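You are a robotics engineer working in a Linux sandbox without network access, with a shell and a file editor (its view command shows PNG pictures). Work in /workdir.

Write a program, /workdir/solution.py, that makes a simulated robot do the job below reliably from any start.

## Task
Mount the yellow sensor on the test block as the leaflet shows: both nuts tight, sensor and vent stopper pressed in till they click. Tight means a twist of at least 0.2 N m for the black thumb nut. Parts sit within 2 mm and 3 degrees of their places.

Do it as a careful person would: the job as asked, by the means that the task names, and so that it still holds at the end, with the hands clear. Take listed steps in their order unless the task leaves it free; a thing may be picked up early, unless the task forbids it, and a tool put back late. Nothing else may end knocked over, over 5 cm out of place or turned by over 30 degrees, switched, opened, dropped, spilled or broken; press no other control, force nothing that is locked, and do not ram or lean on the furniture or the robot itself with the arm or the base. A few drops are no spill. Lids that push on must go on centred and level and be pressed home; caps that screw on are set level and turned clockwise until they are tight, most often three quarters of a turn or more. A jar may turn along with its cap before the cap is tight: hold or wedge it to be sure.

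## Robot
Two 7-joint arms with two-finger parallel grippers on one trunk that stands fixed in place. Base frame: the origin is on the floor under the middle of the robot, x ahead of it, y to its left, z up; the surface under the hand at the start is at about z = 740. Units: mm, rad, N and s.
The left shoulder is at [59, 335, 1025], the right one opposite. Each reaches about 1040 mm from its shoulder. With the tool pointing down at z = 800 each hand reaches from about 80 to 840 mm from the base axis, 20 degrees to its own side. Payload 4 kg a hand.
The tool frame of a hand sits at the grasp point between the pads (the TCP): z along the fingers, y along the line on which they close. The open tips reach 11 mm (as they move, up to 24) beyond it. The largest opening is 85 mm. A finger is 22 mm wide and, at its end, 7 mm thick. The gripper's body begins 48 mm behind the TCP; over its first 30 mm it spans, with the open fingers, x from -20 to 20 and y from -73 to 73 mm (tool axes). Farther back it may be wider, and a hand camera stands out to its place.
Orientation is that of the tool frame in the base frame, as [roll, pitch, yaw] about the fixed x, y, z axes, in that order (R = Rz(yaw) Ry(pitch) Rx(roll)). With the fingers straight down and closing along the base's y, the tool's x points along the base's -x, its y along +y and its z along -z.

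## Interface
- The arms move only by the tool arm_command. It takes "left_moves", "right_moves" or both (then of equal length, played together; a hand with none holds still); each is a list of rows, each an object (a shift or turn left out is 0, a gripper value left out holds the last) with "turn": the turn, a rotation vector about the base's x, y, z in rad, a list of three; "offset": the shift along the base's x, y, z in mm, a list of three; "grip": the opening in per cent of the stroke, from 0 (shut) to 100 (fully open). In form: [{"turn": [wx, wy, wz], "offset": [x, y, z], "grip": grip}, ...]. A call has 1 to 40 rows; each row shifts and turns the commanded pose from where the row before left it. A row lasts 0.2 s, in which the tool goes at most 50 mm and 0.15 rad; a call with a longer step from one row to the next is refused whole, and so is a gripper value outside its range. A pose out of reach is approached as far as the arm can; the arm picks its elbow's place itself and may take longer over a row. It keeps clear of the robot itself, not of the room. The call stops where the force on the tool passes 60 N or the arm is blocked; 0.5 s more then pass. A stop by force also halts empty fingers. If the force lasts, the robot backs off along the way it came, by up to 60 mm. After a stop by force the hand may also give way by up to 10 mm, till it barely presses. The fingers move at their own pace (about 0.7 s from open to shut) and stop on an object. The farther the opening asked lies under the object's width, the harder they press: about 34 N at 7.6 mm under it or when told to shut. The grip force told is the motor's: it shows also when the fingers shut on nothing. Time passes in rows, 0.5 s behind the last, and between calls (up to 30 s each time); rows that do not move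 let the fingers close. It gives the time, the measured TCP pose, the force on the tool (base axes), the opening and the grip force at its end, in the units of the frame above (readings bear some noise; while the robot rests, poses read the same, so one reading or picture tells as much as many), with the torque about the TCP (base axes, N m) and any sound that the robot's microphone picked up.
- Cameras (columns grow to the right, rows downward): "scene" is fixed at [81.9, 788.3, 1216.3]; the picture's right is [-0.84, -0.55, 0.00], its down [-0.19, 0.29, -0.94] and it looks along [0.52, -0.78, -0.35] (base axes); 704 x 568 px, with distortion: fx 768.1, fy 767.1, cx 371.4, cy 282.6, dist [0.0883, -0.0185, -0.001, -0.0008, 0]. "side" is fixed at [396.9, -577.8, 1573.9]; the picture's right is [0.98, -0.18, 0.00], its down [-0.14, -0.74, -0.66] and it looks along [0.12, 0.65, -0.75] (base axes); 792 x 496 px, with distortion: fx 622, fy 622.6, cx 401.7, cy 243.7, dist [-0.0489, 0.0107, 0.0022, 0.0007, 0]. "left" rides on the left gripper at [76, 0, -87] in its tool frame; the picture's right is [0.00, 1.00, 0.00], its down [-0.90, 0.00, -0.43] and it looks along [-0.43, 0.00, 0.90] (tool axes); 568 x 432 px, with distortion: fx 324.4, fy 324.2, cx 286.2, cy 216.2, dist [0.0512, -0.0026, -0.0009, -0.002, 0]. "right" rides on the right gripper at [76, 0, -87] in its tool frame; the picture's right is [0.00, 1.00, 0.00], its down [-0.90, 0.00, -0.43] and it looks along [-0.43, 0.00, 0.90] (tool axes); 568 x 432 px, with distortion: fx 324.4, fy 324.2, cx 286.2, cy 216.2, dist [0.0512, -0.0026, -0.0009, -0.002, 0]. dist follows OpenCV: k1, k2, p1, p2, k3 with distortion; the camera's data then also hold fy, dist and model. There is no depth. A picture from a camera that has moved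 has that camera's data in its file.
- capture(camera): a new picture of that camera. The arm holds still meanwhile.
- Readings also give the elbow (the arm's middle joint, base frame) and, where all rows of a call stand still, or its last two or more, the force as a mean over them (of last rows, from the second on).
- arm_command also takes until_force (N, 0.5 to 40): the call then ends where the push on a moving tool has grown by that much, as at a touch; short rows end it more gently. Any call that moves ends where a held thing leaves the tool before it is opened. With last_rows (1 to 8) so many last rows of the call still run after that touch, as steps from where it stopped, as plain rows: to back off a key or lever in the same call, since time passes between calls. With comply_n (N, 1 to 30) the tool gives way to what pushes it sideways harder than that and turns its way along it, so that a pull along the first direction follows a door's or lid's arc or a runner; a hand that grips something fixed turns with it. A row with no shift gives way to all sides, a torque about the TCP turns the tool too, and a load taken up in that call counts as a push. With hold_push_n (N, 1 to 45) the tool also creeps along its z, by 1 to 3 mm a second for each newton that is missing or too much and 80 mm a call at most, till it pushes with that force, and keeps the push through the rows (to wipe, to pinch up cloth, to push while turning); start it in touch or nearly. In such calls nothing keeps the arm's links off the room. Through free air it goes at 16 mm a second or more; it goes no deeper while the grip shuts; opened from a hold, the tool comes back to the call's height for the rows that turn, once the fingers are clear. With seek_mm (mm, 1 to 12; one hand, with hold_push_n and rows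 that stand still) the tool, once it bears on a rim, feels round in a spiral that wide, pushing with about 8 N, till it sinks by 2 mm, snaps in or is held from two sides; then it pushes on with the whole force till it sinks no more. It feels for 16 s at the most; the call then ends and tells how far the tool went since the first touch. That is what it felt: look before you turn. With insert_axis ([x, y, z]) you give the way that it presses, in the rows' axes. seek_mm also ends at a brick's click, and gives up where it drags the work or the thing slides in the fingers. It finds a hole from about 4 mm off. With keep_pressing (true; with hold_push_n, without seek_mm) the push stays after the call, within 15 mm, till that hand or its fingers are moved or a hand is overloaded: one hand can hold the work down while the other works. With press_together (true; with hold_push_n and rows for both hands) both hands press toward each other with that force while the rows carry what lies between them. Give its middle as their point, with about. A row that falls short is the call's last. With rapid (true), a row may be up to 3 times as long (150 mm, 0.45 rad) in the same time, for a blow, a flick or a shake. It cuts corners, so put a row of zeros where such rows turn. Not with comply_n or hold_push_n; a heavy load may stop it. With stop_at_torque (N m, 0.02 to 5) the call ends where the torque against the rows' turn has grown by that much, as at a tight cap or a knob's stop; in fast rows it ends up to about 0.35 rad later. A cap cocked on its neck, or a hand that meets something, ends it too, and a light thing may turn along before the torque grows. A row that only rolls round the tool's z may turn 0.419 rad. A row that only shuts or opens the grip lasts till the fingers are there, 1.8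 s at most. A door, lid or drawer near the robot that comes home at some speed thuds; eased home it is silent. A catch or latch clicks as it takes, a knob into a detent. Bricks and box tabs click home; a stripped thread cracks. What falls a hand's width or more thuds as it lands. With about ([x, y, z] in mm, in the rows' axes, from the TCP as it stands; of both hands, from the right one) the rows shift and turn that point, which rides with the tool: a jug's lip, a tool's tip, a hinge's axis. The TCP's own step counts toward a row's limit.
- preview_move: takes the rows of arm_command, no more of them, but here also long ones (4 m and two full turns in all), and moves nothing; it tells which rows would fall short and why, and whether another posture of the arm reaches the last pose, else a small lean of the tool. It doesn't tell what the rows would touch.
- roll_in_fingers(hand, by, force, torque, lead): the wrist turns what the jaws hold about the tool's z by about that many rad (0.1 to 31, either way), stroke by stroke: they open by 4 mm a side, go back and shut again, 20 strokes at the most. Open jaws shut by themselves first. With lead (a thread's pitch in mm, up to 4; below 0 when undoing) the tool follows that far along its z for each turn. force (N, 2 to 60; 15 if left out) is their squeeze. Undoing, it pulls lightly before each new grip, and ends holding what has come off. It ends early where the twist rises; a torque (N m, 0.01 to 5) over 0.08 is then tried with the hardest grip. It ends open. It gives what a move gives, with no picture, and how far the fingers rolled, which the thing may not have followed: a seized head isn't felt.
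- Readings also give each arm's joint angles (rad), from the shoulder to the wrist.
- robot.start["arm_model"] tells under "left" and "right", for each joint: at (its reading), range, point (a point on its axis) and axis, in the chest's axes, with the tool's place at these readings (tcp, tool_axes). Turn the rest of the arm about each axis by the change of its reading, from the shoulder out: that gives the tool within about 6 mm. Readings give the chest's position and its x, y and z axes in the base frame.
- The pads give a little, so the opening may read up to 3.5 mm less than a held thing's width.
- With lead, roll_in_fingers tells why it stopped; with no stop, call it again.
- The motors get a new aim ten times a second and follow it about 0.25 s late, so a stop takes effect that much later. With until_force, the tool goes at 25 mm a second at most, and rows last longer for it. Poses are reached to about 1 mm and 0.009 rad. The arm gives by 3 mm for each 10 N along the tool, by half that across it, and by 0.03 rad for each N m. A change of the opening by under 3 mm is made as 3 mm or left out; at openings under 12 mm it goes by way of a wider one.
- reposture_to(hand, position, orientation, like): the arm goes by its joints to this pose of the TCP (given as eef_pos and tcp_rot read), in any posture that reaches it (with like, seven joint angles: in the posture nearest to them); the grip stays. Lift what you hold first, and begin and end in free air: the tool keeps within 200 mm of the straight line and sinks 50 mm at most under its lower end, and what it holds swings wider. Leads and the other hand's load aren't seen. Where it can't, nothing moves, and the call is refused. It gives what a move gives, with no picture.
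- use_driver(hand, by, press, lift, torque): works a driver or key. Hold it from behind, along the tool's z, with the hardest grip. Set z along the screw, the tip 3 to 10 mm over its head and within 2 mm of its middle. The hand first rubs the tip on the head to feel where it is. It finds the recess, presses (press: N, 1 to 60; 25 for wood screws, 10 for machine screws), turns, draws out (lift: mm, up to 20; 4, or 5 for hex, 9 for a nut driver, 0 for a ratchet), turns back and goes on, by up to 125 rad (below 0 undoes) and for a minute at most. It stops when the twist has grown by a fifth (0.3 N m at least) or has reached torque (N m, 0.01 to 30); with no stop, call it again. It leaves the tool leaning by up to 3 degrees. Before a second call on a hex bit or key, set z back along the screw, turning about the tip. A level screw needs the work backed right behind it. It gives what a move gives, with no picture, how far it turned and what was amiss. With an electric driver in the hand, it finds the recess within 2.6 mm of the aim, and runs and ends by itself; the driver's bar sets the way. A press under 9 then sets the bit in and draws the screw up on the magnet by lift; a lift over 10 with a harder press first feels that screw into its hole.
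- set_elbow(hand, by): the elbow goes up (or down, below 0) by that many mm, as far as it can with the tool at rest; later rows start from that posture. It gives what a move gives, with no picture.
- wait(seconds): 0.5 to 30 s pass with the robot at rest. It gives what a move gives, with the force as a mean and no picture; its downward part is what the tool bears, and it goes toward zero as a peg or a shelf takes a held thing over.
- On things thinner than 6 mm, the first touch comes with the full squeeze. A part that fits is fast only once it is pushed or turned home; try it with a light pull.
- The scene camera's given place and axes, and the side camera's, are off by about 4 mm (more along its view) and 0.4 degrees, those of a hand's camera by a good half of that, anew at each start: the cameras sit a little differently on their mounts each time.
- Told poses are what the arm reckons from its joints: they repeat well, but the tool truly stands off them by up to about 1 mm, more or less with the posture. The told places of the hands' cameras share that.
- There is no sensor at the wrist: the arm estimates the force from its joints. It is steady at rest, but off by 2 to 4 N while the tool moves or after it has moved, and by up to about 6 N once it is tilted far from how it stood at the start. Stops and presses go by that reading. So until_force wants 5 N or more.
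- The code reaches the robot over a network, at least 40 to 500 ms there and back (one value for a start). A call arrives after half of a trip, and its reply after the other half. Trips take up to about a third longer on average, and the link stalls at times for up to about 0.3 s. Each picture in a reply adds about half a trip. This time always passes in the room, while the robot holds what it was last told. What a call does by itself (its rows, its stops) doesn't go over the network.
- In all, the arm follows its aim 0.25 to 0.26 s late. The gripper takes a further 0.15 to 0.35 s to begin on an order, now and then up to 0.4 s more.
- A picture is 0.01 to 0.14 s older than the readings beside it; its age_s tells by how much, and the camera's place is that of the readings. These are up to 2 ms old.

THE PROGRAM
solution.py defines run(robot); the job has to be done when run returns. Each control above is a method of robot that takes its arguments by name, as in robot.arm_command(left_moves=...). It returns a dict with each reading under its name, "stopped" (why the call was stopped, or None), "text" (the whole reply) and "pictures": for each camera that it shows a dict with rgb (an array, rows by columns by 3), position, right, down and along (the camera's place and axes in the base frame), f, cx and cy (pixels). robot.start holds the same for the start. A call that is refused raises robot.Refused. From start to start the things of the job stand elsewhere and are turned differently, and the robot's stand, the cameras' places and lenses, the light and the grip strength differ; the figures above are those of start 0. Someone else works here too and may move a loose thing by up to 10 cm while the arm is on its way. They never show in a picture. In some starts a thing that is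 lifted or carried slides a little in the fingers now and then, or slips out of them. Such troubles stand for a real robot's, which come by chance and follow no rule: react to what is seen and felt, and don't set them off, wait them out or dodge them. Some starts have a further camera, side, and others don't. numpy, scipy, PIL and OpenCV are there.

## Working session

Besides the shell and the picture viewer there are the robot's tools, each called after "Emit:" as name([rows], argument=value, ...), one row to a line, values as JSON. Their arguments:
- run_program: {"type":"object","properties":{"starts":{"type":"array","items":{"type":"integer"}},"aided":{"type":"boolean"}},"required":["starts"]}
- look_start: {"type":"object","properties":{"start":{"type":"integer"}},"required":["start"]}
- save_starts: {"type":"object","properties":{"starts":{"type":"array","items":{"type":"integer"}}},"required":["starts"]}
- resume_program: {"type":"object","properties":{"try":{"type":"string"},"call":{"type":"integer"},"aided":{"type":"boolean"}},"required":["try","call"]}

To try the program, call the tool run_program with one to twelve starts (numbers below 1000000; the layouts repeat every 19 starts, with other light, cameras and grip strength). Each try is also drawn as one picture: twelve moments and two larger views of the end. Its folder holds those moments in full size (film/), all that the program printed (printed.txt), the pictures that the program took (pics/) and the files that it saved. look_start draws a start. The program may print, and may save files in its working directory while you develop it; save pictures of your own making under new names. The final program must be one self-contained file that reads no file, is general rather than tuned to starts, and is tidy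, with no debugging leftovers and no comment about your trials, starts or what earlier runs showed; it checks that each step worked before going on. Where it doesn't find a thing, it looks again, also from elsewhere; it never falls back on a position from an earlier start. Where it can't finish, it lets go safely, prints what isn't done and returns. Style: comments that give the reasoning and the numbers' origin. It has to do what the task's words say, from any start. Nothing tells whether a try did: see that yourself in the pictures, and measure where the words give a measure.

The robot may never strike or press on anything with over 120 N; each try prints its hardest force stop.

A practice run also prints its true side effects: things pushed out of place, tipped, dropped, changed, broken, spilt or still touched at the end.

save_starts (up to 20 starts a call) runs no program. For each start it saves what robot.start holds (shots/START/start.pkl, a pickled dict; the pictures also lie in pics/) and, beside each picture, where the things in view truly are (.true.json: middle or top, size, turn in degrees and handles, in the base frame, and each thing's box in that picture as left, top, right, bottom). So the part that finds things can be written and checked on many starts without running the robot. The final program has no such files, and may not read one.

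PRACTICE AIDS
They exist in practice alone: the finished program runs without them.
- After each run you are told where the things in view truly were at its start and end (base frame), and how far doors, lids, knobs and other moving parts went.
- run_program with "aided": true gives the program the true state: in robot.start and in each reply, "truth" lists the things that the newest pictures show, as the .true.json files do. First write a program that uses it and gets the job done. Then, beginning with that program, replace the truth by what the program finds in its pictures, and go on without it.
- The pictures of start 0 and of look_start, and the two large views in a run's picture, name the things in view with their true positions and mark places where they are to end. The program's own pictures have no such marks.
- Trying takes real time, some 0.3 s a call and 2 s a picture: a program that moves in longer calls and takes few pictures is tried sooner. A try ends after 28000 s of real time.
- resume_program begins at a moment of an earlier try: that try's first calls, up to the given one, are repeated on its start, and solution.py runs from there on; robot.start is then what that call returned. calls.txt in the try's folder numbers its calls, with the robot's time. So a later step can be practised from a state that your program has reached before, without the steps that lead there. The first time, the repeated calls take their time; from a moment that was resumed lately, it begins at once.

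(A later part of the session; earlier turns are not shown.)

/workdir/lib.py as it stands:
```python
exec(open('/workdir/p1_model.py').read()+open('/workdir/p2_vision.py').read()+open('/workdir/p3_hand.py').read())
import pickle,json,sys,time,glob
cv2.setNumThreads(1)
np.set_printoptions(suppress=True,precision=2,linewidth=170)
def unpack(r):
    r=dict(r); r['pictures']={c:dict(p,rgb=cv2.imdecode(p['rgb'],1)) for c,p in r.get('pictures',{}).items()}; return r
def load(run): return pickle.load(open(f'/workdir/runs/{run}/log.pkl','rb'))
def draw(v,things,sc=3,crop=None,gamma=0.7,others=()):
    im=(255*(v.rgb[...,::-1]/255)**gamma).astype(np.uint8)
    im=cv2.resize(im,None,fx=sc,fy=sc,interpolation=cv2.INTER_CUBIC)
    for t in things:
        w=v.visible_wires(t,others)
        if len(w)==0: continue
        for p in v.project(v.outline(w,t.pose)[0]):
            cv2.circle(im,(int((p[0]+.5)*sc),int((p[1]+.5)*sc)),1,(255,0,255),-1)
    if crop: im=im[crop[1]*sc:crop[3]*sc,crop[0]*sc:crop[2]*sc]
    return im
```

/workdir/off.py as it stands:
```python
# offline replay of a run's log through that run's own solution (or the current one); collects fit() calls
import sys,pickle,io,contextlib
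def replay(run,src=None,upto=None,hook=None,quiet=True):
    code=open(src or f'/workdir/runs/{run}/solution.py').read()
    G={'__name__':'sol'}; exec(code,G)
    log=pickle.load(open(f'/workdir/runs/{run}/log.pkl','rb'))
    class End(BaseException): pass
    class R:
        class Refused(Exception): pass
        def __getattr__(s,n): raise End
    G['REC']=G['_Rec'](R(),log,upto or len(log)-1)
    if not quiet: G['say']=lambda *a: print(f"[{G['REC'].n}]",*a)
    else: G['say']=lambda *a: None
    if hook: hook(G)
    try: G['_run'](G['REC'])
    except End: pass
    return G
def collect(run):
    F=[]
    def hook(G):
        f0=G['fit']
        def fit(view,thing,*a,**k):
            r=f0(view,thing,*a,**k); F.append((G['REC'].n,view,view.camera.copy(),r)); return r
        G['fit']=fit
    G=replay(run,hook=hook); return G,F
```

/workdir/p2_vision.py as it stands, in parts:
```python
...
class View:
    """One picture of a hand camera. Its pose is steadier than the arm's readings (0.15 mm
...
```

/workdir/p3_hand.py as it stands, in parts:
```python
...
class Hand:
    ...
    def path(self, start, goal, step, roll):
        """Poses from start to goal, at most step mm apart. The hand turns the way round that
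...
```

Emit:
run_program(starts=[3,4,5,6,7,8,9,10,11,12], aided=true)

```text
start 3: the program ran to its end; ended at 786 s after 195 calls; force stops 0; side effects: none; picture: runs/016_start3/film.png
truly, at the start (base frame, mm): centring ring middle [606.0, 397.0, 745.0], turned 62.0 degrees; adapter flange middle [386.0, 175.0, 755.0], turned -159.0 degrees; claw clamp middle [672.0, 48.0, 749.0], turned -107.0 degrees; claw clamp middle [716.0, -115.0, 749.0], turned -169.0 degrees; black thumb nut middle [462.0, 58.0, 748.0], turned 178.0 degrees; black thumb nut middle [656.0, -127.0, 748.0], turned 30.0 degrees; yellow sensor middle [605.0, 282.0, 756.0], turned -169.0 degrees; vent stopper middle [453.0, 357.0, 749.0], turned -61.0 degrees; red scrap tray middle [610.0, 610.0, 754.0], turned -90.0 degrees; sensor stand middle [720.0, 240.0, 751.0], turned -90.0 degrees
truly, at the end (base frame, mm): centring ring middle [580.0, 131.0, 776.0], turned 31.0 degrees; adapter flange middle [580.0, 131.0, 793.0], turned 174.0 degrees; claw clamp middle [580.0, 167.0, 783.0], turned 90.0 degrees; claw clamp middle [580.0, 95.0, 783.0], turned -90.0 degrees; black thumb nut middle [580.0, 88.0, 800.0], turned 150.0 degrees; black thumb nut middle [580.0, 172.0, 800.0], turned 22.0 degrees; yellow sensor middle [580.0, 131.0, 832.0], turned -91.0 degrees; vent stopper middle [580.0, 38.0, 776.0], turned -118.0 degrees; silver end plate middle [430.0, -560.0, 755.0], turned -90.0 degrees; black middle plate middle [430.0, -680.0, 745.0], turned -90.0 degrees; thin stator middle [530.0, -680.0, 749.0], turned -90.0 degrees; red scrap tray middle [610.0, 610.0, 754.0], turned -90.0 degrees; thick stator middle [630.0, -680.0, 753.0], turned -90.0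 degrees
cpu 46 calls 195

start 4: the program ran to its end; ended at 280 s after 122 calls; force stops 0; side effects: kf claw0 is still touched; picture: runs/016_start4/film.png
truly, at the start (base frame, mm): centring ring middle [452.0, 69.0, 745.0], turned 10.0 degrees; adapter flange middle [699.0, 71.0, 755.0], turned -57.0 degrees; claw clamp middle [775.0, 92.0, 749.0], turned 89.0 degrees; claw clamp middle [580.0, -109.0, 749.0], turned -29.0 degrees; black thumb nut middle [767.0, -290.0, 748.0], turned -98.0 degrees; black thumb nut middle [747.0, -40.0, 748.0], turned -29.0 degrees; yellow sensor middle [585.0, 336.0, 756.0], turned 62.0 degrees; vent stopper middle [761.0, 172.0, 749.0], turned 103.0 degrees; sensor stand middle [720.0, 190.0, 751.0], turned -90.0 degrees
truly, at the end (base frame, mm): centring ring middle [580.0, 81.0, 776.0], turned -5.0 degrees; adapter flange middle [580.0, 81.0, 793.0], turned -62.0 degrees; claw clamp middle [379.0, -478.0, 1002.0], turned -90.0 degrees; claw clamp middle [580.0, 116.0, 783.0], turned 90.0 degrees; black thumb nut middle [767.0, -290.0, 748.0], turned -98.0 degrees; black thumb nut middle [747.0, -40.0, 748.0], turned -29.0 degrees; yellow sensor middle [585.0, 336.0, 756.0], turned 62.0 degrees; vent stopper middle [761.0, 172.0, 749.0], turned 103.0 degrees; silver end plate middle [430.0, -610.0, 755.0], turned -90.0 degrees; red scrap tray middle [610.0, 560.0, 754.0], turned -90.0 degrees; black middle plate middle [430.0, -730.0, 745.0], turned -90.0 degrees; thin stator middle [530.0, -730.0, 749.0], turned -90.0 degrees; thick stator middle [630.0, -730.0, 753.0], turned -90.0 degrees
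[38]   PICK FAILED None 59.2 [-0.16  0.79  0.64] (377,127,745 y8 t0)
Not done: the claw clamp does not go in
cpu 37 calls 122

start 5: the program ran to its end; ended at 127 s after 53 calls; force stops 0; side effects: kf ring is still touched; picture: runs/016_start5/film.png
truly, at the start (base frame, mm): centring ring middle [623.0, 203.0, 745.0], turned -79.0 degrees; adapter flange middle [776.0, 19.0, 755.0], turned -10.0 degrees; claw clamp middle [740.0, -73.0, 749.0], turned -138.0 degrees; claw clamp middle [531.0, 32.0, 749.0], turned 2.0 degrees; black thumb nut middle [525.0, -162.0, 748.0], turned -97.0 degrees; black thumb nut middle [624.0, -293.0, 748.0], turned -17.0 degrees; yellow sensor middle [785.0, 267.0, 756.0], turned 168.0 degrees; vent stopper middle [692.0, 284.0, 749.0], turned -176.0 degrees
truly, at the end (base frame, mm): centring ring middle [380.0, 481.0, 1003.0], turned 100.0 degrees; adapter flange middle [776.0, 19.0, 755.0], turned -10.0 degrees; claw clamp middle [740.0, -73.0, 749.0], turned -138.0 degrees; claw clamp middle [531.0, 32.0, 749.0], turned 2.0 degrees; black thumb nut middle [525.0, -162.0, 748.0], turned -97.0 degrees; black thumb nut middle [624.0, -293.0, 748.0], turned -17.0 degrees; yellow sensor middle [785.0, 267.0, 756.0], turned 168.0 degrees; vent stopper middle [692.0, 284.0, 749.0], turned -176.0 degrees; silver end plate middle [480.0, -660.0, 755.0], turned -90.0 degrees; red scrap tray middle [660.0, 510.0, 754.0], turned -90.0 degrees; black middle plate middle [480.0, -780.0, 745.0], turned -90.0 degrees
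Not done: the centring ring does not go in
cpu 30 calls 53

start 6: the program ran to its end; ended at 853 s after 225 calls; force stops 0; side effects: none; picture: runs/016_start6/film.png
truly, at the start (base frame, mm): centring ring middle [520.0, 89.0, 745.0], turned 36.0 degrees; adapter flange middle [725.0, 244.0, 755.0], turned -59.0 degrees; claw clamp middle [737.0, -81.0, 749.0], turned -116.0 degrees; claw clamp middle [766.0, -157.0, 749.0], turned -99.0 degrees; black thumb nut middle [511.0, -179.0, 748.0], turned 112.0 degrees; black thumb nut middle [729.0, -215.0, 748.0], turned 132.0 degrees; yellow sensor middle [537.0, 167.0, 756.0], turned 8.0 degrees; vent stopper middle [766.0, 2.0, 749.0], turned -83.0 degrees; sensor stand middle [770.0, 90.0, 751.0], turned -90.0 degrees; red scrap tray middle [660.0, 460.0, 754.0], turned -90.0 degrees
truly, at the end (base frame, mm): centring ring middle [630.0, -20.0, 776.0], turned 23.0 degrees; adapter flange middle [631.0, -20.0, 793.0], turned -90.0 degrees; claw clamp middle [630.0, 16.0, 783.0], turned 90.0 degrees; claw clamp middle [630.0, -56.0, 783.0], turned -90.0 degrees; black thumb nut middle [630.0, -62.0, 800.0], turned 56.0 degrees; black thumb nut middle [630.0, 22.0, 800.0], turned 98.0 degrees; yellow sensor middle [631.0, -20.0, 832.0], turned -135.0 degrees; vent stopper middle [630.0, -112.0, 776.0], turned -155.0 degrees; silver end plate middle [480.0, -710.0, 755.0], turned -90.0 degrees; red scrap tray middle [660.0, 460.0, 754.0], turned -90.0 degrees
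[37]   PICK FAILED None 58.5 [-0.38 -0.44 -0.25] (440,139,745 y35 t0)
cpu 53 calls 225

start 7: the program ran to its end; ended at 781 s after 190 calls; force stops 0; side effects: none; picture: runs/016_start7/film.png
truly, at the start (base frame, mm): centring ring middle [590.0, 167.0, 745.0], turned 175.0 degrees; adapter flange middle [480.0, 67.0, 755.0], turned -51.0 degrees; claw clamp middle [431.0, -180.0, 749.0], turned 63.0 degrees; claw clamp middle [378.0, -332.0, 749.0], turned 10.0 degrees; black thumb nut middle [666.0, -169.0, 748.0], turned 77.0 degrees; black thumb nut middle [621.0, -348.0, 748.0], turned -4.0 degrees; yellow sensor middle [674.0, 98.0, 756.0], turned -125.0 degrees; vent stopper middle [789.0, -98.0, 749.0], turned -174.0 degrees; red scrap tray middle [610.0, 360.0, 754.0], turned -90.0 degrees; sensor stand middle [720.0, -10.0, 751.0], turned -90.0 degrees
truly, at the end (base frame, mm): centring ring middle [580.0, -120.0, 776.0], turned 145.0 degrees; adapter flange middle [580.0, -120.0, 793.0], turned -70.0 degrees; claw clamp middle [579.0, -83.0, 783.0], turned 90.0 degrees; claw clamp middle [580.0, -156.0, 783.0], turned -90.0 degrees; black thumb nut middle [580.0, -162.0, 800.0], turned 39.0 degrees; black thumb nut middle [580.0, -78.0, 800.0], turned -19.0 degrees; yellow sensor middle [580.0, -120.0, 832.0], turned 75.0 degrees; vent stopper middle [580.0, -212.0, 776.0], turned -78.0 degrees; red scrap tray middle [610.0, 360.0, 754.0], turned -90.0 degrees; new filter element middle [600.0, 720.0, 768.0], turned -90.0 degrees; silver end plate middle [430.0, -810.0, 755.0], turned -90.0 degrees
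cpu 51 calls 190

start 8: the program ran to its end; ended at 215 s after 100 calls; force stops 0; side effects: kf claw0 is still touched; picture: runs/016_start8/film.png
truly, at the start (base frame, mm): centring ring middle [633.0, 76.0, 745.0], turned -32.0 degrees; adapter flange middle [392.0, -75.0, 755.0], turned 51.0 degrees; claw clamp middle [586.0, -263.0, 749.0], turned 163.0 degrees; claw clamp middle [633.0, -351.0, 749.0], turned -137.0 degrees; black thumb nut middle [698.0, -104.0, 748.0], turned 37.0 degrees; black thumb nut middle [733.0, -263.0, 748.0], turned 70.0 degrees; yellow sensor middle [538.0, 179.0, 756.0], turned -121.0 degrees; vent stopper middle [680.0, 182.0, 749.0], turned -11.0 degrees; sensor stand middle [720.0, 40.0, 751.0], turned -90.0 degrees; red scrap tray middle [610.0, 410.0, 754.0], turned -90.0 degrees
truly, at the end (base frame, mm): centring ring middle [568.0, -87.0, 779.0], turned -70.0 degrees; adapter flange middle [580.0, -68.0, 795.0], turned 47.0 degrees; claw clamp middle [381.0, -477.0, 1001.0], turned -90.0 degrees; claw clamp middle [579.0, -33.0, 783.0], turned 90.0 degrees; black thumb nut middle [698.0, -104.0, 748.0], turned 37.0 degrees; black thumb nut middle [733.0, -263.0, 748.0], turned 70.0 degrees; yellow sensor middle [538.0, 179.0, 756.0], turned -121.0 degrees; vent stopper middle [680.0, 182.0, 749.0], turned -11.0 degrees; red scrap tray middle [610.0, 410.0, 754.0], turned -90.0 degrees; silver end plate middle [430.0, -760.0, 755.0], turned -90.0 degrees; new filter element middle [600.0, 770.0, 768.0], turned -90.0 degrees
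Not done: the claw clamp does not go in
cpu 37 calls 100

start 9: the program ran to its end; ended at 175 s after 56 calls; force stops 0; side effects: kf ring is still touched; picture: runs/016_start9/film.png
truly, at the start (base frame, mm): centring ring middle [434.0, 8.0, 745.0], turned -13.0 degrees; adapter flange middle [745.0, -23.0, 755.0], turned -127.0 degrees; claw clamp middle [594.0, -147.0, 749.0], turned -4.0 degrees; claw clamp middle [481.0, -153.0, 749.0], turned -120.0 degrees; black thumb nut middle [715.0, -188.0, 748.0], turned 1.0 degrees; black thumb nut middle [684.0, -119.0, 748.0], turned 122.0 degrees; yellow sensor middle [814.0, 275.0, 756.0], turned -110.0 degrees; vent stopper middle [461.0, 201.0, 749.0], turned 49.0 degrees; sensor stand middle [720.0, 140.0, 751.0], turned -90.0 degrees
truly, at the end (base frame, mm): centring ring middle [380.0, 481.0, 1005.0], turned -162.0 degrees; adapter flange middle [745.0, -23.0, 755.0], turned -127.0 degrees; claw clamp middle [594.0, -147.0, 749.0], turned -4.0 degrees; claw clamp middle [481.0, -153.0, 749.0], turned -120.0 degrees; black thumb nut middle [715.0, -188.0, 748.0], turned 1.0 degrees; black thumb nut middle [684.0, -119.0, 748.0], turned 122.0 degrees; yellow sensor middle [814.0, 275.0, 756.0], turned -110.0 degrees; vent stopper middle [461.0, 201.0, 749.0], turned 49.0 degrees; silver end plate middle [430.0, -660.0, 755.0], turned -90.0 degrees; red scrap tray middle [610.0, 510.0, 754.0], turned -90.0 degrees; black middle plate middle [430.0, -780.0, 745.0], turned -90.0 degrees; thin stator middle [530.0, -780.0, 749.0], turned -90.0 degrees
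Not done: the centring ring does not go in
cpu 27 calls 56

start 10: the program ran to its end; ended at 285 s after 107 calls; force stops 0; side effects: kf claw0 is still touched; picture: runs/016_start10/film.png
truly, at the start (base frame, mm): centring ring middle [434.0, -46.0, 745.0], turned -161.0 degrees; adapter flange middle [461.0, 231.0, 755.0], turned -172.0 degrees; claw clamp middle [454.0, 52.0, 749.0], turned 65.0 degrees; claw clamp middle [705.0, 90.0, 749.0], turned 150.0 degrees; black thumb nut middle [451.0, 120.0, 748.0], turned -122.0 degrees; black thumb nut middle [731.0, -153.0, 748.0], turned -98.0 degrees; yellow sensor middle [574.0, 240.0, 756.0], turned 74.0 degrees; vent stopper middle [647.0, 160.0, 749.0], turned -166.0 degrees
truly, at the end (base frame, mm): centring ring middle [580.0, 30.0, 776.0], turned -165.0 degrees; adapter flange middle [580.0, 30.0, 793.0], turned 170.0 degrees; claw clamp middle [379.0, 485.0, 1000.0], turned -90.0 degrees; claw clamp middle [581.0, 66.0, 783.0], turned 91.0 degrees; black thumb nut middle [451.0, 120.0, 748.0], turned -122.0 degrees; black thumb nut middle [731.0, -153.0, 748.0], turned -98.0 degrees; yellow sensor middle [574.0, 240.0, 756.0], turned 74.0 degrees; vent stopper middle [647.0, 160.0, 749.0], turned -166.0 degrees; silver end plate middle [430.0, -660.0, 755.0], turned -90.0 degrees; red scrap tray middle [610.0, 510.0, 754.0], turned -90.0 degrees; black middle plate middle [430.0, -780.0, 745.0], turned -90.0 degrees; thin stator middle [530.0, -780.0, 749.0], turned -90.0 degrees
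Not done: the claw clamp does not go in
cpu 38 calls 107

start 11: the program ran to its end; ended at 773 s after 194 calls; force stops 0; side effects: none; picture: runs/016_start11/film.png
truly, at the start (base frame, mm): centring ring middle [431.0, 70.0, 745.0], turned 172.0 degrees; adapter flange middle [533.0, 308.0, 755.0], turned -131.0 degrees; claw clamp middle [376.0, -128.0, 749.0], turned 61.0 degrees; claw clamp middle [575.0, -195.0, 749.0], turned -109.0 degrees; black thumb nut middle [596.0, 193.0, 748.0], turned 38.0 degrees; black thumb nut middle [707.0, -216.0, 748.0], turned -127.0 degrees; yellow sensor middle [731.0, -49.0, 756.0], turned -38.0 degrees; vent stopper middle [714.0, 216.0, 749.0], turned 133.0 degrees; sensor stand middle [720.0, 140.0, 751.0], turned -90.0 degrees; red scrap tray middle [610.0, 510.0, 754.0], turned -90.0 degrees
truly, at the end (base frame, mm): centring ring middle [580.0, 29.0, 776.0], turned 176.0 degrees; adapter flange middle [580.0, 29.0, 793.0], turned -157.0 degrees; claw clamp middle [579.0, -6.0, 783.0], turned -90.0 degrees; claw clamp middle [581.0, 66.0, 783.0], turned 90.0 degrees; black thumb nut middle [580.0, 72.0, 800.0], turned -8.0 degrees; black thumb nut middle [580.0, -12.0, 800.0], turned -162.0 degrees; yellow sensor middle [580.0, 29.0, 832.0], turned 161.0 degrees; vent stopper middle [580.0, -62.0, 776.0], turned -144.0 degrees; silver end plate middle [430.0, -660.0, 755.0], turned -90.0 degrees; red scrap tray middle [610.0, 510.0, 754.0], turned -90.0 degrees; black middle plate middle [430.0, -780.0, 745.0], turned -90.0 degrees; thin stator middle [530.0, -780.0, 749.0], turned -90.0 degrees
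cpu 49 calls 194

start 12: the program ran to its end; ended at 1484 s after 501 calls; force stops 0; side effects: none; picture: runs/016_start12/film.png
truly, at the start (base frame, mm): centring ring middle [690.0, 370.0, 745.0], turned -87.0 degrees; adapter flange middle [518.0, 356.0, 755.0], turned -83.0 degrees; claw clamp middle [429.0, 22.0, 749.0], turned -112.0 degrees; claw clamp middle [807.0, -198.0, 749.0], turned 107.0 degrees; black thumb nut middle [593.0, -109.0, 748.0], turned -7.0 degrees; black thumb nut middle [468.0, -61.0, 748.0], turned -85.0 degrees; yellow sensor middle [421.0, 229.0, 756.0], turned 167.0 degrees; vent stopper middle [658.0, -31.0, 749.0], turned -95.0 degrees; silver end plate middle [430.0, -610.0, 755.0], turned -90.0 degrees; black middle plate middle [430.0, -730.0, 745.0], turned -90.0 degrees; thin stator middle [530.0, -730.0, 749.0], turned -90.0 degrees; thick stator middle [630.0, -730.0, 753.0], turned -90.0 degrees; red scrap tray middle [610.0, 560.0, 754.0], turned -90.0 degrees
truly, at the end (base frame, mm): centring ring middle [580.0, 80.0, 776.0], turned -117.0 degrees; adapter flange middle [581.0, 79.0, 793.0], turned -109.0 degrees; claw clamp middle [495.0, 2.0, 755.0], turned 132.0 degrees; claw clamp middle [579.0, 116.0, 783.0], turned 90.0 degrees; black thumb nut middle [593.0, -109.0, 748.0], turned -7.0 degrees; black thumb nut middle [468.0, -61.0, 748.0], turned -85.0 degrees; yellow sensor middle [421.0, 229.0, 756.0], turned 167.0 degrees; vent stopper middle [658.0, -31.0, 749.0], turned -95.0 degrees; silver end plate middle [430.0, -610.0, 755.0], turned -90.0 degrees; red scrap tray middle [610.0, 560.0, 754.0], turned -90.0 degrees; black middle plate middle [430.0, -730.0,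 745.0], turned -90.0 degrees; thin stator middle [530.0, -730.0, 749.0], turned -90.0 degrees; thick stator middle [630.0, -730.0, 753.0], turned -90.0 degrees
[66] DROPPED claw clamp [493.06  61.06 825.71] block [581.  65.] (494,3,755 y132 t89) (807,-198,749 y107 t0)
[69]   THEN (494,3,755 y133 t90) (807,-198,749 y107 t0)
[90] DROPPED claw clamp [537.55 -51.5  831.3 ] block [581.  65.] (494,3,755 y133 t90) (538,-93,749 y23 t0)
[93]   THEN (494,3,755 y133 t90) (538,-93,749 y23 t0)
[181]   PICK FAILED None 37.5 [ 0.26  0.07 -0.21] (494,3,755 y133 t90) (579,116,783 y90 t0)
[238]   PICK FAILED None 38.1 [0.67 1.21 0.59] (494,3,755 y133 t90) (579,116,783 y90 t0)
[295]   PICK FAILED None 37.5 [ 0.53 -0.46 -0.51] (494,3,755 y133 t90) (579,116,783 y90 t0)
[395]   PICK FAILED stopped in row 5 (left hand): the force on the tool changed by as much as was asked; the commanded pose now lies on the row's line, as far along as the tool got 38.3 [ 1.14 -0.04 24.13] (494,3,755 y133 t91) (579,116,783 y90 t0)
[446]   PICK FAILED stopped in row 5 (left hand): the force on the tool changed by as much as was asked; the commanded pose now lies on the row's line, as far along as the tool got 38.1 [ 0.79  0.92 24.43] (494,2,755 y133 t92) (579,116,783 y90 t0)
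[497]   PICK FAILED stopped in row 5 (left hand): the force on the tool changed by as much as was asked; the commanded pose now lies on the row's line, as far along as the tool got 37.5 [ 1.03  0.   24.23] (495,2,755 y132 t91) (579,116,783 y90 t0)
Not done: the claw clamp could not be picked up
cpu 162 calls 501
```

```bash
cd /workdir && for s in 5 9 8; do echo == $s; cut -c1-190 runs/016_start$s/trace.txt | grep -v refit; done
```

```text
== 5
[22] right calibrated 0.8394206254965835 [-0.16 -0.33  0.12] [-3.13  1.33 -0.18] block [629.63  15.04 774.62]
[31] left calibrated 0.8483984004819628 [-0.    0.38 -0.1 ] [3.43 0.09 0.24] block [630.09  17.21 774.11]
[33] centring ring left 0.86 [623.15 204.68 747.1 ] 0.73 stage None [574.37   0.85  -1.79]
[36]   grip 50.5 21.0
[39]   in hand 0.58 [-0.94 -0.02 -0.39] free 0.6 1.3 w 50.5 true [ 0.2  0.9 -0.2] (628,81,820 y-90 t0)
[41]   lowered [ 7.16 40.53 16.39] [-0.2  0.4  1.2]
[44]   in hand 0.59 [-0.01  0.01  0.02] free 0.61 1.4 w 50.5 true [-0.2  1.3 -0. ] (639,73,811 y-88 t2)
[46]   lowered [ 7.4  39.48 32.4 ] [-0.2 -0.4  1.6]
[49]   in hand 0.59 [-0.06 -0.04  0.19] free 0.6 1.1 w 50.5 true [-0.3  0.7 -0.1] (638,72,821 y-88 t2)
[51]   lowered [ 6.62 38.67 40.89] [-0.4  0.4  1. ]
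== 9
[22] right calibrated 0.8211185380162317 [ 0.9  -0.45  0.03] [-4.83 -6.24  2.82] block [579.89  16.11 773.51]
[31] left calibrated 0.8481628852638639 [ 0.06  1.06 -2.51] [-1.47 -0.63 -0.19] block [579.98  15.46 774.08]
[33] centring ring left 0.85 [433.09   7.66 747.08] 0.72 stage None [498.24   0.67  -1.71]
[36]   grip 50.4 17.8
[39]   in hand 0.6 [-0.78  0.11 -1.09] free 0.6 3.8 w 50.4 true [0.6 0.3 1. ] (580,30,791 y5 t1)
[41]   lowered [-0.23  0.28  3.97] [-1.5  0.5  0.6]
[42]   seek [1.87 4.68 3.77] [-0.2  4.4  6.3] 
[45]   in hand 0.57 [-0.41 -0.   -0.51] free 0.57 3.9 w 50.0 true [ 1.  -0.4  1.7] (579,31,790 y4 t1)
[47]   lowered [0.33 0.11 5.59] [-0.2  1.2 -0.3]
[48]   seek [ 0.23 -3.79  5.09] [0.5 3.3 7.3] 
[51]   in hand 0.56 [-0.74  0.03  0.78] free 0.57 0.6 w 50.0 true [ 0.3 -0.7  0.5] (580,31,791 y4 t3)
[53]   lowered [ 0.2  -0.36  4.03] [-0.4  1.2  0.2]
[54]   seek [ 0.   -4.36  4.43] [0.9 3.3 4.9] 
== 8
[22] right calibrated 0.811852040090503 [-0.05  0.19 -0.07] [2.08 0.67 0.19] block [581.21 -85.65 774.96]
[31] left calibrated 0.8153275591920139 [ 0.47 -0.19  0.14] [-1.78 -3.12  1.52] block [580.16 -83.77 774.72]
[33] centring ring left 0.86 [632.55  76.39 747.7 ] 0.68 stage None [630.73   1.01  -1.21]
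[36]   grip 49.3 19.4
[39]   in hand 0.55 [-1.42 -0.05  1.39] free 0.58 1.9 w 49.3 true [-0.7  0.  -0. ] (580,-69,790 y-47 t0)
[41]   lowered [-0.79 -0.42  0.24] [-1.6 -0.6  2.1]
[45]   sits 0.71 [ 0.05  0.26 -1.39] [ 0.22 -0.43 -0.  ] (581,-69,776 y-47 t0)
[47] adapter flange left 0.0 [392.19 -73.87 746.74] 0.83 stage None [531.07   0.77  -1.09]
[50]   grip 22.0 16.9
[53]   in hand 0.68 [-0.76 -0.03  0.92] free 0.74 2.0 w 22.0 true [-0.1  0.4 -0.3] (581,-68,808 y54 t0)
[55]   lowered [-0.16  0.31 -0.78] [0.4 0.7 0.6]
[59]   sits 0.72 [ 1.05  1.31 -0.24] [ 0.23 -0.26 -0.  ] (581,-68,793 y54 t0)
[64] claw clamp right 0.81 [ 632.88 -352.36  755.94] 0.96 stage None [577.74   0.87   0.78]
[67]   grip 29.9 17.1
[70]   in hand 0.78 [-0.47  0.08  2.4 ] free 0.89 2.0 w 29.9 true [ 1.1 -1.3  1.5] (586,-263,749 y163 t0) (582,-33,821 y90 t0)
[72]   lowered [ 1.36  0.12 31.7 ] [-0.3 -0.3  0.8]
[73]   seek [-1.24 -1.58 10.9 ] [0.2 0.3 1.9]  it sank and bears again, or is held fro
[74]   seek [-1.14 -1.18  1.  ] [ 0.5 -0.8  1.1]  it sank and bears again, or is held fro
[78]   sits 0.97 [-0.28 -0.49  0.04] [ 0.05 -0.28  0.11] (586,-263,749 y163 t0) (579,-33,783 y90 t0)
[80] claw clamp right 0.07 [ 586.18 -263.01  755.94] 0.96 stage None [535.32   0.77  -0.44]
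[83]   grip 29.9 16.9
[86]   in hand 0.89 [ 2.74  0.07 -4.32] free 0.89 3.9 w 29.9 true [0.8 2.8 4.9] (582,-106,825 y-90 t1) (579,-33,783 y90 t0)
[88]   lowered [ 0.21  0.31 34.78] [ 0.5 -0.2  1.2]
[91]   in hand 0.9 [-0.14 -0.04  0.13] free 0.9 -0.2 w 29.9 true [1.7 3.3 4.2] (580,-110,821 y-90 t4) (579,-33,783 y90 t0)
[93]   lowered [-0.36 -0.23 34.54] [ 0.5 -0.1  2.3]
[96]   in hand 0.86 [-0.05  0.01 -0.17] free 0.86 -0.3 w 29.9 true [1.9 2.3 4.5] (581,-109,821 y-90 t3) (579,-33,783 y90 t0)
[98]   lowered [ 0.11  0.21 34.34] [-0.3 -1.4  1.7]
```

```bash
cd /workdir && for s in 4 10; do echo == $s; cut -c1-190 runs/016_start$s/trace.txt | grep -v refit | tail -14; done; cat runs/016_start*/trace.txt | grep grip | awk '{printf "%s/%s ",$3,$4}'
```

```text
== 4
[85]   sits 0.95 [-0.03  0.13 -0.35] [ 0.06  0.32 -0.04] (775,92,749 y89 t0) (580,116,783 y90 t0)
[87] claw clamp left 3.15 [774.88  95.14 755.65] 0.9 stage [440. 240.] [677.57   0.93  -0.41]
[90]   grip 34.0 17.8
[93]   in hand 0.87 [-0.47 -0.23  0.09] free 0.9 0.8 w 34.0 true [1.4 1.7 0.3] (439,240,774 y-30 t0) (580,116,783 y90 t0)
[100] claw clamp right 0.2 [439.55 239.71 755.97] 0.88 stage None [690.45   1.24   1.63]
[103]   grip 30.0 17.5
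[106]   in hand 0.8 [ 3.62 -0.12 -4.35] free 0.8 3.6 w 30.0 true [0.4 4.6 4.9] (581,44,825 y-90 t0) (580,116,783 y90 t0)
[108]   lowered [ 0.4   1.01 34.29] [ 0.2 -0.6  1.1]
[111]   in hand 0.85 [-0.16 -0.04  0.15] free 0.86 -0.2 w 30.0 true [-0.   4.4  4.6] (581,40,821 y-90 t4) (580,116,783 y90 t0)
[113]   lowered [ 0.21 -0.51 34.25] [-0.2  0.4  1.9]
[116]   in hand 0.84 [-0.    0.04 -0.06] free 0.84 -0.3 w 30.0 true [0.2 4.6 5.2] (581,40,821 y-90 t3) (580,116,783 y90 t0)
[118]   lowered [-0.2  -0.03 33.79] [ 0.  -0.1  0.4]
[119]   seek [-1.3   3.07  3.19] [0.8 0.5 1.7]  it sank and bears again, or is held fro
[120]   seek [-1.9   2.37  2.29] [7.3 2.1 6.5] 
== 10
[76]   in hand 0.9 [-3.59  0.22  4.43] free 0.9 -3.4 w 30.0 true [-2.1 -2.9  0.5] (454,52,749 y65 t0) (579,72,820 y90 t4)
[78]   lowered [ 0.17 -0.34 10.92] [ 0.9 -1.7 -1.6]
[79]   seek [ 1.07 -1.24 -1.08] [-0.2 -0.4 -1. ] it sank and bears again, or is held from
[83]   sits 0.94 [ 0.53  0.57 -0.15] [-0.16 -0.35  0.91] (454,52,749 y65 t0) (581,66,783 y91 t0)
[85] claw clamp left 0.22 [453.81  51.59 754.31] 0.96 stage None [489.92   0.66  -1.75]
[88]   grip 30.0 16.7
[91]   in hand 0.72 [ 4.27  0.35 -2.85] free 0.72 4.5 w 30.0 true [-1.9 -6.4  3.3] (580,-7,824 y-89 t2) (581,66,783 y91 t0)
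[93]   lowered [ 0.65 -0.9  34.55] [ 1.6 -0.9  1. ]
[96]   in hand 0.74 [-0.31  0.11  0.4 ] free 0.74 -0.2 w 30.0 true [-1.6 -5.9  2.2] (579,-1,822 y-89 t3) (581,66,783 y91 t0)
[98]   lowered [-0.53  0.12 34.26] [ 0.6 -1.9  0.4]
[101]   in hand 0.75 [-0.32  0.04  0.38] free 0.75 -0.2 w 30.0 true [-1.4 -6.2  2.3] (580,-2,822 y-90 t3) (581,66,783 y91 t0)
[103]   lowered [-0.06 -0.03 33.81] [-0.4 -0.3  0.9]
[104]   seek [ 0.04 -3.13  2.91] [ 0.6 -1.2  0.1] it sank and bears again, or is held from
[105]   seek [-0.66 -2.83  2.51] [ 1.8 -1.5  0.4] it sank and bears again, or is held from
50.4/17.8 22.8/16.2 30.0/16.5 30.0/16.7 50.3/17.1 21.9/17.8 29.9/17.2 29.9/17.1 25.7/17.1 25.2/16.7 31.6/17.4 31.6/17.8 17.7/17.4 50.5/20.1 22.7/20.4 30.0/20.8 34.0/20.6 30.0/20.2 34.0/20.2 30.0/20.6 25.7/0.0 25.1/0.1 25.7/0.0 49.6/20.8 22.8/18.2 30.0/16.7 30.0/16.9 24.8/16.5 26.0/19.4 26.0/17.6 32.0/16.8 17.6/16.1 46.4/0.1 50.0/17.3 22.0/17.2 30.0/17.4 34.0/17.8 30.0/17.5 50.5/21.0 46.5/0.0 50.5/18.6 22.5/19.3 30.0/19.5 30.0/19.4 30.0/19.3 30.0/19.0 24.8/19.1 25.5/19.2 32.0/18.0 17.5/18.2 17.2/18.9 49.9/19.9 22.7/17.0 30.1/16.9 30.1/17.0 30.1/16.9 25.9/20.7 25.6/20.5 32.0/17.3 17.6/20.1 49.3/19.4 22.0/16.9 29.9/17.1 29.9/16.9 50.4/17.8 
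```

```bash
cd /workdir && cat > t1.py <<'E'
exec(open('lib.py').read())
def show(run,a,b,names,h='left'):
    L=load(run); print('==',run)
    for n in range(a,min(b,len(L))):
        r=L[n][2]; t=[t for t in r.get('truth',[]) if any(x in t['name'] for x in names)]
        hh=[k[:-6] for k in L[n][1] if k.endswith('_moves')]
        if not hh: continue
        h=hh[0]
        print(n,h[0],len(L[n][1][h+'_moves']),r.get(h+'_eef_pos'),[(*map(int,a['centre']),a['tilt']) for a in t],(r.get('stopped') or '')[:150])
if __name__=='__main__':
    show('016_start5',37,42,['ring'])
    L=load('016_start5'); print(L[38][2]['text'][-900:])
    show('016_start9',37,50,['ring'])
    show('016_start8',56,101,['ring','flange'])
E
python3 t1.py | cut -c1-230 | awk '!/^(6[0-9]|7[0-9]|8[0-4]) /'
```

```text
== 016_start5
37 l 3 [622.9, 204.8, 769.8] [(622, 203, 754, 0)] 
38 l 10 [628.8, 82.3, 836.7] [(628, 81, 820, 0)] 
40 l 7 [628.8, 82.2, 835.2] [(628, 81, 819, 0)] 
41 l 34 [637.4, 73.7, 808.4] [(637, 72, 792, 2)] 
pos: [628.8, 82.3, 836.7]
left_tcp_rot: [3.141, -0.002, 1.386]
left_contact_force: [-1.2, 0.5, 0.1]
left_wrist_torque: [-0.08, -0.04, -0.19]
left_width: 50.5
left_grasp_force: 19.7
left_joint angles: [3.061, -1.328, 1.665, 1.11, 1.312, 1.597, -2.407]
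left_elbow: [467.0, 350.0, 1131.9]
left hand out of reach, approached as far as the arm can: row 7 (row 7: joint 1 at its end (1 is at the shoulder); short by 7.0 mm and 0.017 rad)
right_eef_pos: [379.2, -479.8, 1019.8]
right_tcp_rot: [-3.14, -0.003, 1.567]
right_contact_force: [0.0, 0.8, 0.3]
right_wrist_torque: [0.07, -0.19, 0.21]
right_width: 85.3
right_grasp_force: 0.0
right_joint angles: [-0.576, 0.148, -0.152, 1.787, 0.021, 1.211, 1.986]
right_elbow: [108.0, -368.0, 1440.9]
left joints allow a turn about the tool's z of: [5.411, -0.524]
chest position: [-0.1, -0.1, 1024.8]
chest axes: [[1.0, 0.0, 0.0], [0.0, 1.0, 0.0], [0.0, 0.0, 1.0]]
== 016_start9
37 l 3 [433.4, 7.9, 770.2] [(433, 8, 753, 0)] 
38 l 9 [580.1, 30.5, 807.5] [(580, 30, 791, 1)] 
40 l 2 [581.5, 32.4, 798.0] [(581, 31, 781, 4)] 
41 l 5 [580.9, 32.8, 795.7] [(581, 31, 779, 4)] stopped in row 5 (left hand): the force on the tool changed by as much as was asked; the commanded pose now lies on the row's line, as far along as th
42 l 5 [583.0, 37.2, 795.5] [(583, 36, 779, 1)] 
43 l 3 [581.6, 35.2, 801.3] [(581, 34, 785, 1)] 
44 l 3 [579.9, 32.3, 806.6] [(579, 31, 790, 1)] 
46 l 1 [580.3, 33.0, 797.0] [(579, 30, 781, 5)] 
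47 l 4 [581.4, 33.4, 796.6] [(581, 31, 780, 5)] stopped in row 4 (left hand): the force on the tool changed by as much as was asked; the commanded pose now lies on the row's line, as far along as th
48 l 5 [581.3, 29.5, 796.1] [(581, 27, 780, 3)] 
49 l 3 [578.2, 28.5, 800.4] [(577, 26, 784, 3)] 
== 016_start8
56 l 1 [580.9, -68.4, 813.2] [(581, -69, 776, 0), (581, -68, 793, 0)] 
57 l 3 [580.9, -68.4, 834.3] [(581, -69, 776, 0), (581, -68, 793, 0)] 
58 l 2 [581.8, -68.5, 859.4] [(581, -69, 776, 0), (581, -68, 793, 0)] 
85 r 16 [582.1, -109.3, 843.7] [(568, -87, 779, 0), (580, -68, 795, 15)] 
87 r 2 [580.8, -110.3, 832.5] [(568, -87, 779, 0), (580, -68, 795, 15)] 
88 r 18 [581.1, -111.1, 832.7] [(568, -87, 779, 0), (580, -68, 795, 15)] stopped in row 4 (right hand): the force on the tool changed by as much as was asked; the commanded pose now lies on the row's line, as far along as t
89 r 2 [580.9, -111.4, 839.5] [(568, -87, 779, 0), (580, -68, 795, 15)] 
90 r 3 [580.8, -111.6, 839.7] [(568, -87, 779, 0), (580, -68, 795, 15)] 
92 r 1 [581.0, -111.3, 832.5] [(568, -87, 779, 0), (580, -68, 795, 15)] 
93 r 18 [580.8, -111.5, 832.5] [(568, -87, 779, 0), (580, -68, 795, 15)] stopped in row 4 (right hand): the force on the tool changed by as much as was asked; the commanded pose now lies on the row's line, as far along as t
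94 r 2 [580.8, -111.4, 839.7] [(568, -87, 779, 0), (580, -68, 795, 15)] 
95 r 3 [581.9, -111.4, 840.1] [(568, -87, 779, 0), (580, -68, 795, 15)] 
97 r 1 [581.5, -110.8, 832.2] [(568, -87, 779, 0), (580, -68, 795, 15)] 
98 r 18 [581.4, -110.9, 832.3] [(568, -87, 779, 0), (580, -68, 795, 15)] stopped in row 4 (right hand): the force on the tool changed by as much as was asked; the commanded pose now lies on the row's line, as far along as t
99 r 2 [581.2, -111.7, 839.6] [(568, -87, 779, 0), (580, -68, 795, 15)] 
100 r 20 [380.0, -480.1, 1020.2] [(568, -87, 779, 0), (580, -68, 795, 15)] 
```

```bash
cd /workdir && cat > t3.py <<'E'
from t1 import *
show('016_start8',62,86,['ring','flange'])
for s in (5,):
    L=load(f'016_start{s}')
    for n in range(0,42):
        r=L[n][2]
        if 'left_moves' in L[n][1] or n==0: print(n,r['left_eef_pos'],r['left_joint angles'],r['left_elbow'],'REACH' if 'out of reach' in r['text'] else '')
print(L[0][2]['arm_model']['left']['range'])
import glob,os
for d in sorted(glob.glob('runs/01[56]*')):
    L=load(os.path.basename(d)); J=[(r[h+'_joint angles'][0],r[h+'_joint angles'][2],r[h+'_elbow'][2]) for _,_,r in L for h in('left','right') if h+'_elbow' in r]
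    J=np.array(J); print(d[5:],J.min(0),J.max(0),sum('out of reach' in r.get('text','') for _,_,r in L))
E
python3 t3.py | cut -c1-170
```

```text
== 016_start8
63 r 8 [635.7, -350.9, 830.6] [(581, -69, 776, 0), (581, -68, 793, 0)] 
65 r 2 [631.7, -353.6, 799.4] [(581, -69, 776, 0), (581, -68, 793, 0)] 
66 r 8 [632.3, -353.5, 768.0] [(581, -69, 776, 0), (581, -68, 793, 0)] 
67 r 1 [632.1, -353.5, 768.0] [(581, -69, 776, 0), (581, -68, 793, 0)] 
68 r 3 [631.5, -353.7, 775.1] [(581, -69, 776, 0), (581, -68, 793, 0)] 
69 r 19 [582.5, -32.0, 843.0] [(581, -69, 776, 0), (581, -68, 793, 0)] 
71 r 1 [582.3, -32.1, 837.8] [(581, -69, 776, 0), (581, -68, 793, 0)] 
72 r 18 [582.6, -31.8, 836.0] [(581, -69, 776, 0), (581, -68, 793, 0)] stopped in row 5 (right hand): the force on the tool changed by as much as was asked; the commanded
73 r 5 [580.0, -33.5, 815.2] [(581, -69, 776, 0), (581, -68, 793, 0)] stopped in row 5 (right hand): it sank and bears again, or is held from two sides; the commanded pos
74 r 5 [580.1, -33.1, 805.3] [(568, -87, 779, 0), (580, -68, 795, 15)] stopped in row 5 (right hand): it sank and bears again, or is held from two sides; the commanded po
75 r 1 [580.1, -33.1, 805.2] [(568, -87, 779, 0), (580, -68, 795, 15)] 
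76 r 3 [580.2, -32.4, 825.5] [(568, -87, 779, 0), (580, -68, 795, 15)] 
77 r 3 [581.2, -35.4, 864.6] [(568, -87, 779, 0), (580, -68, 795, 15)] 
79 r 10 [587.1, -262.2, 830.7] [(568, -87, 779, 0), (580, -68, 795, 15)] 
81 r 2 [583.7, -262.5, 799.9] [(568, -87, 779, 0), (580, -68, 795, 15)] 
82 r 8 [584.5, -262.3, 768.0] [(568, -87, 779, 0), (580, -68, 795, 15)] 
83 r 1 [584.5, -262.3, 768.2] [(568, -87, 779, 0), (580, -68, 795, 15)] 
84 r 3 [584.5, -262.7, 776.6] [(568, -87, 779, 0), (580, -68, 795, 15)] 
85 r 16 [582.1, -109.3, 843.7] [(568, -87, 779, 0), (580, -68, 795, 15)] 
0 [462.4, 287.4, 1091.2] [2.36, -0.78, 1.344, 1.487, 0.78, 1.791, 2.244] [274.0, 528.0, 1328.0] 
2 [600.8, 329.9, 999.9] [2.571, -0.838, 1.936, 1.222, 0.77, 1.552, 1.07] [327.0, 484.9, 1310.9] 
4 [600.2, 150.2, 999.4] [2.969, -0.876, 1.991, 1.089, 0.782, 1.592, 0.803] [376.9, 371.1, 1298.9] 
6 [601.0, 97.3, 1000.3] [3.061, -1.093, 1.567, 0.991, 1.164, 1.826, 0.602] [429.8, 348.0, 1224.0] REACH
8 [380.6, 479.3, 1019.6] [1.773, -0.983, 1.152, 1.815, 0.883, 1.768, 0.93] [139.1, 668.0, 1262.9] 
24 [654.8, 64.4, 915.9] [2.822, -1.222, 1.719, 1.136, 0.822, 1.234, 0.051] [436.9, 441.1, 1174.8] 
26 [586.4, 39.5, 877.6] [2.908, -1.215, 1.609, 1.562, 1.372, 1.278, 1.806] [443.9, 409.1, 1178.0] 
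28 [594.3, 21.5, 887.9] [3.06, -1.244, 1.564, 1.442, 1.482, 1.499, 0.935] [456.1, 351.1, 1165.0] REACH
30 [629.9, 44.2, 880.3] [3.063, -1.258, 1.686, 1.037, 1.131, 1.522, -0.953] [458.0, 349.0, 1160.1] REACH
32 [624.6, 204.3, 821.5] [2.803, -1.201, 1.871, 1.335, 1.141, 1.389, -1.682] [432.0, 447.2, 1183.0] 
34 [623.4, 204.8, 794.2] [2.82, -1.182, 1.995, 1.354, 1.082, 1.278, -2.445] [432.0, 438.8, 1189.9] 
35 [623.3, 204.5, 761.1] [2.827, -1.227, 2.026, 1.37, 1.119, 1.227, -2.464] [438.9, 437.9, 1172.0] 
36 [623.3, 204.5, 761.4] [2.827, -1.227, 2.026, 1.372, 1.119, 1.225, -2.464] [438.9, 437.9, 1172.0] 
37 [622.9, 204.8, 769.8] [2.824, -1.215, 2.018, 1.37, 1.108, 1.237, -2.461] [437.1, 439.0, 1177.1] 
38 [628.8, 82.3, 836.7] [3.061, -1.328, 1.665, 1.11, 1.312, 1.597, -2.407] [467.0, 350.0, 1131.9] REACH
40 [628.8, 82.2, 835.2] [3.061, -1.328, 1.669, 1.114, 1.312, 1.593, -2.417] [466.8, 351.1, 1132.0] REACH
41 [637.4, 73.7, 808.4] [3.06, -1.377, 1.669, 1.117, 1.353, 1.538, -2.438] [471.0, 351.0, 1112.1] 
[[-3.05433, 3.05433], [-2.19911, 2.19911], [-3.05433, 3.05433], [0.03491, 2.53073], [-3.05433, 3.05433], [-2.04204, 2.04204], [-3.05433, 3.05433]]
015_start0 [  -1.22   -0.98 1127.  ] [   1.32    0.78 1441.2 ] 0
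015_start1 [  -1.03   -0.71 1209.9 ] [   1.15    1.08 1441.9 ] 0
015_start2 [  -1.44   -1.45 1017.9 ] [   1.58    1.36 1441.9 ] 0
015_start3 [  -0.47   -0.25 1274.9 ] [   0.72    0.91 1441.3 ] 0
016_start10 [  -1.26   -1.53 1175.  ] [   1.11    0.56 1442.3 ] 0
016_start11 [  -1.44   -1.55 1087.  ] [   1.56    1.05 1442.  ] 0
016_start12 [  -1.45   -1.79 1133.  ] [   1.02    0.75 1441.1 ] 0
016_start3 [  -0.89   -0.88 1076.9 ] [   1.46    1.27 1441.8 ] 0
016_start4 [  -0.63   -0.55 1174.1 ] [   1.06    0.76 1442.2 ] 0
016_start5 [  -0.95   -0.97 1095.2 ] [   3.06    2.03 1441.1 ] 11
016_start6 [  -0.96   -0.9  1072.1 ] [   1.32    0.93 1441.3 ] 0
016_start7 [  -1.32   -1.27 1067.8 ] [   1.33    0.95 1441.1 ] 0
016_start8 [  -1.36   -1.46 1187.1 ] [   1.12    0.38 1441.1 ] 0
016_start9 [  -1.15   -1.19 1208.1 ] [   1.08    0.6  1441.1 ] 0
```

```bash
cd /workdir && cat > t3.py <<'E'
from t1 import *
import os,re
# every clamp insertion: flange offset toward clamp, stop heights
for d in sorted(glob.glob('runs/01[56]*')):
    if not os.path.exists(d+'/trace.txt'): continue
    L=load(os.path.basename(d)); cur=None; out=[]
    for l in open(d+'/trace.txt'):
        m=re.match(r'\[(\d+)\] (\S.*?) (left|right) ',l)
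        if m: cur=m[2]
        m=re.match(r'\[(\d+)\]   (lowered|seek) \[(.*?)\]',l)
        if m and cur=='claw clamp':
            T=L[int(m[1])][2]['truth']; f=[t for t in T if 'flange' in t['name']]
            if not f: continue
            f=f[0]; c=min([t for t in T if 'clamp' in t['name'] and t['centre'][2]>780],key=lambda t:-t['centre'][2])
            out.append(f"{m[2][0]}:z{c['centre'][2]-783:.0f},t{c['tilt']},d{abs(c['centre'][1]-f['centre'][1]):.0f},F{f['tilt']}")
    print(d[5:],' '.join(out))
E
python3 t3.py
cat > t4.py <<'E'
exec(open('lib.py').read())
import off
ims=[]
for run,n in (('016_start8',86),('016_start4',106),('016_start10',91)):
    L=load(run); v=View(list(unpack(L[n][2])['pictures'].values())[0],30,np.eye(4))
    ims.append(draw(v,[],4,(225,215,345,400)))
cv2.imwrite('v/a.png',np.hstack(ims))
E
python3 t4.py
```

```text
015_start0 l:z10,t0,d37,F0 s:z0,t0,d37,F0 l:z10,t0,d36,F0 s:z0,t1,d36,F0
015_start1 
015_start2 l:z10,t0,d36,F0 s:z0,t1,d36,F0 l:z10,t0,d35,F0 s:z0,t0,d36,F0
016_start10 l:z31,t4,d42,F0 l:z10,t1,d37,F0 s:z0,t0,d37,F0 l:z31,t3,d32,F0 l:z31,t3,d31,F0 l:z31,t3,d32,F0 s:z0,t1,d35,F0 s:z0,t1,d36,F0
016_start11 l:z30,t0,d36,F0 s:z0,t0,d36,F0 l:z10,t1,d36,F0 s:z0,t0,d36,F0
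016_start12 l:z10,t0,d36,F0 s:z0,t0,d37,F0
016_start3 l:z0,t0,d36,F0 l:z0,t0,d36,F0
016_start4 l:z10,t0,d36,F0 s:z0,t0,d35,F0 l:z30,t4,d39,F0 l:z30,t4,d41,F0 l:z30,t3,d39,F0 s:z0,t1,d36,F0 s:z0,t1,d37,F0
016_start5 
016_start6 l:z11,t0,d36,F0 s:z0,t0,d36,F0 l:z9,t0,d36,F0 s:z0,t0,d36,F0
016_start7 l:z9,t0,d36,F0 s:z0,t1,d37,F0 l:z11,t0,d35,F0 s:z0,t0,d37,F0
016_start8 l:z31,t0,d36,F0 s:z10,t0,d34,F0 s:z0,t0,d35,F15 l:z30,t4,d41,F15 l:z30,t4,d42,F15 l:z30,t3,d41,F15
016_start9 
```

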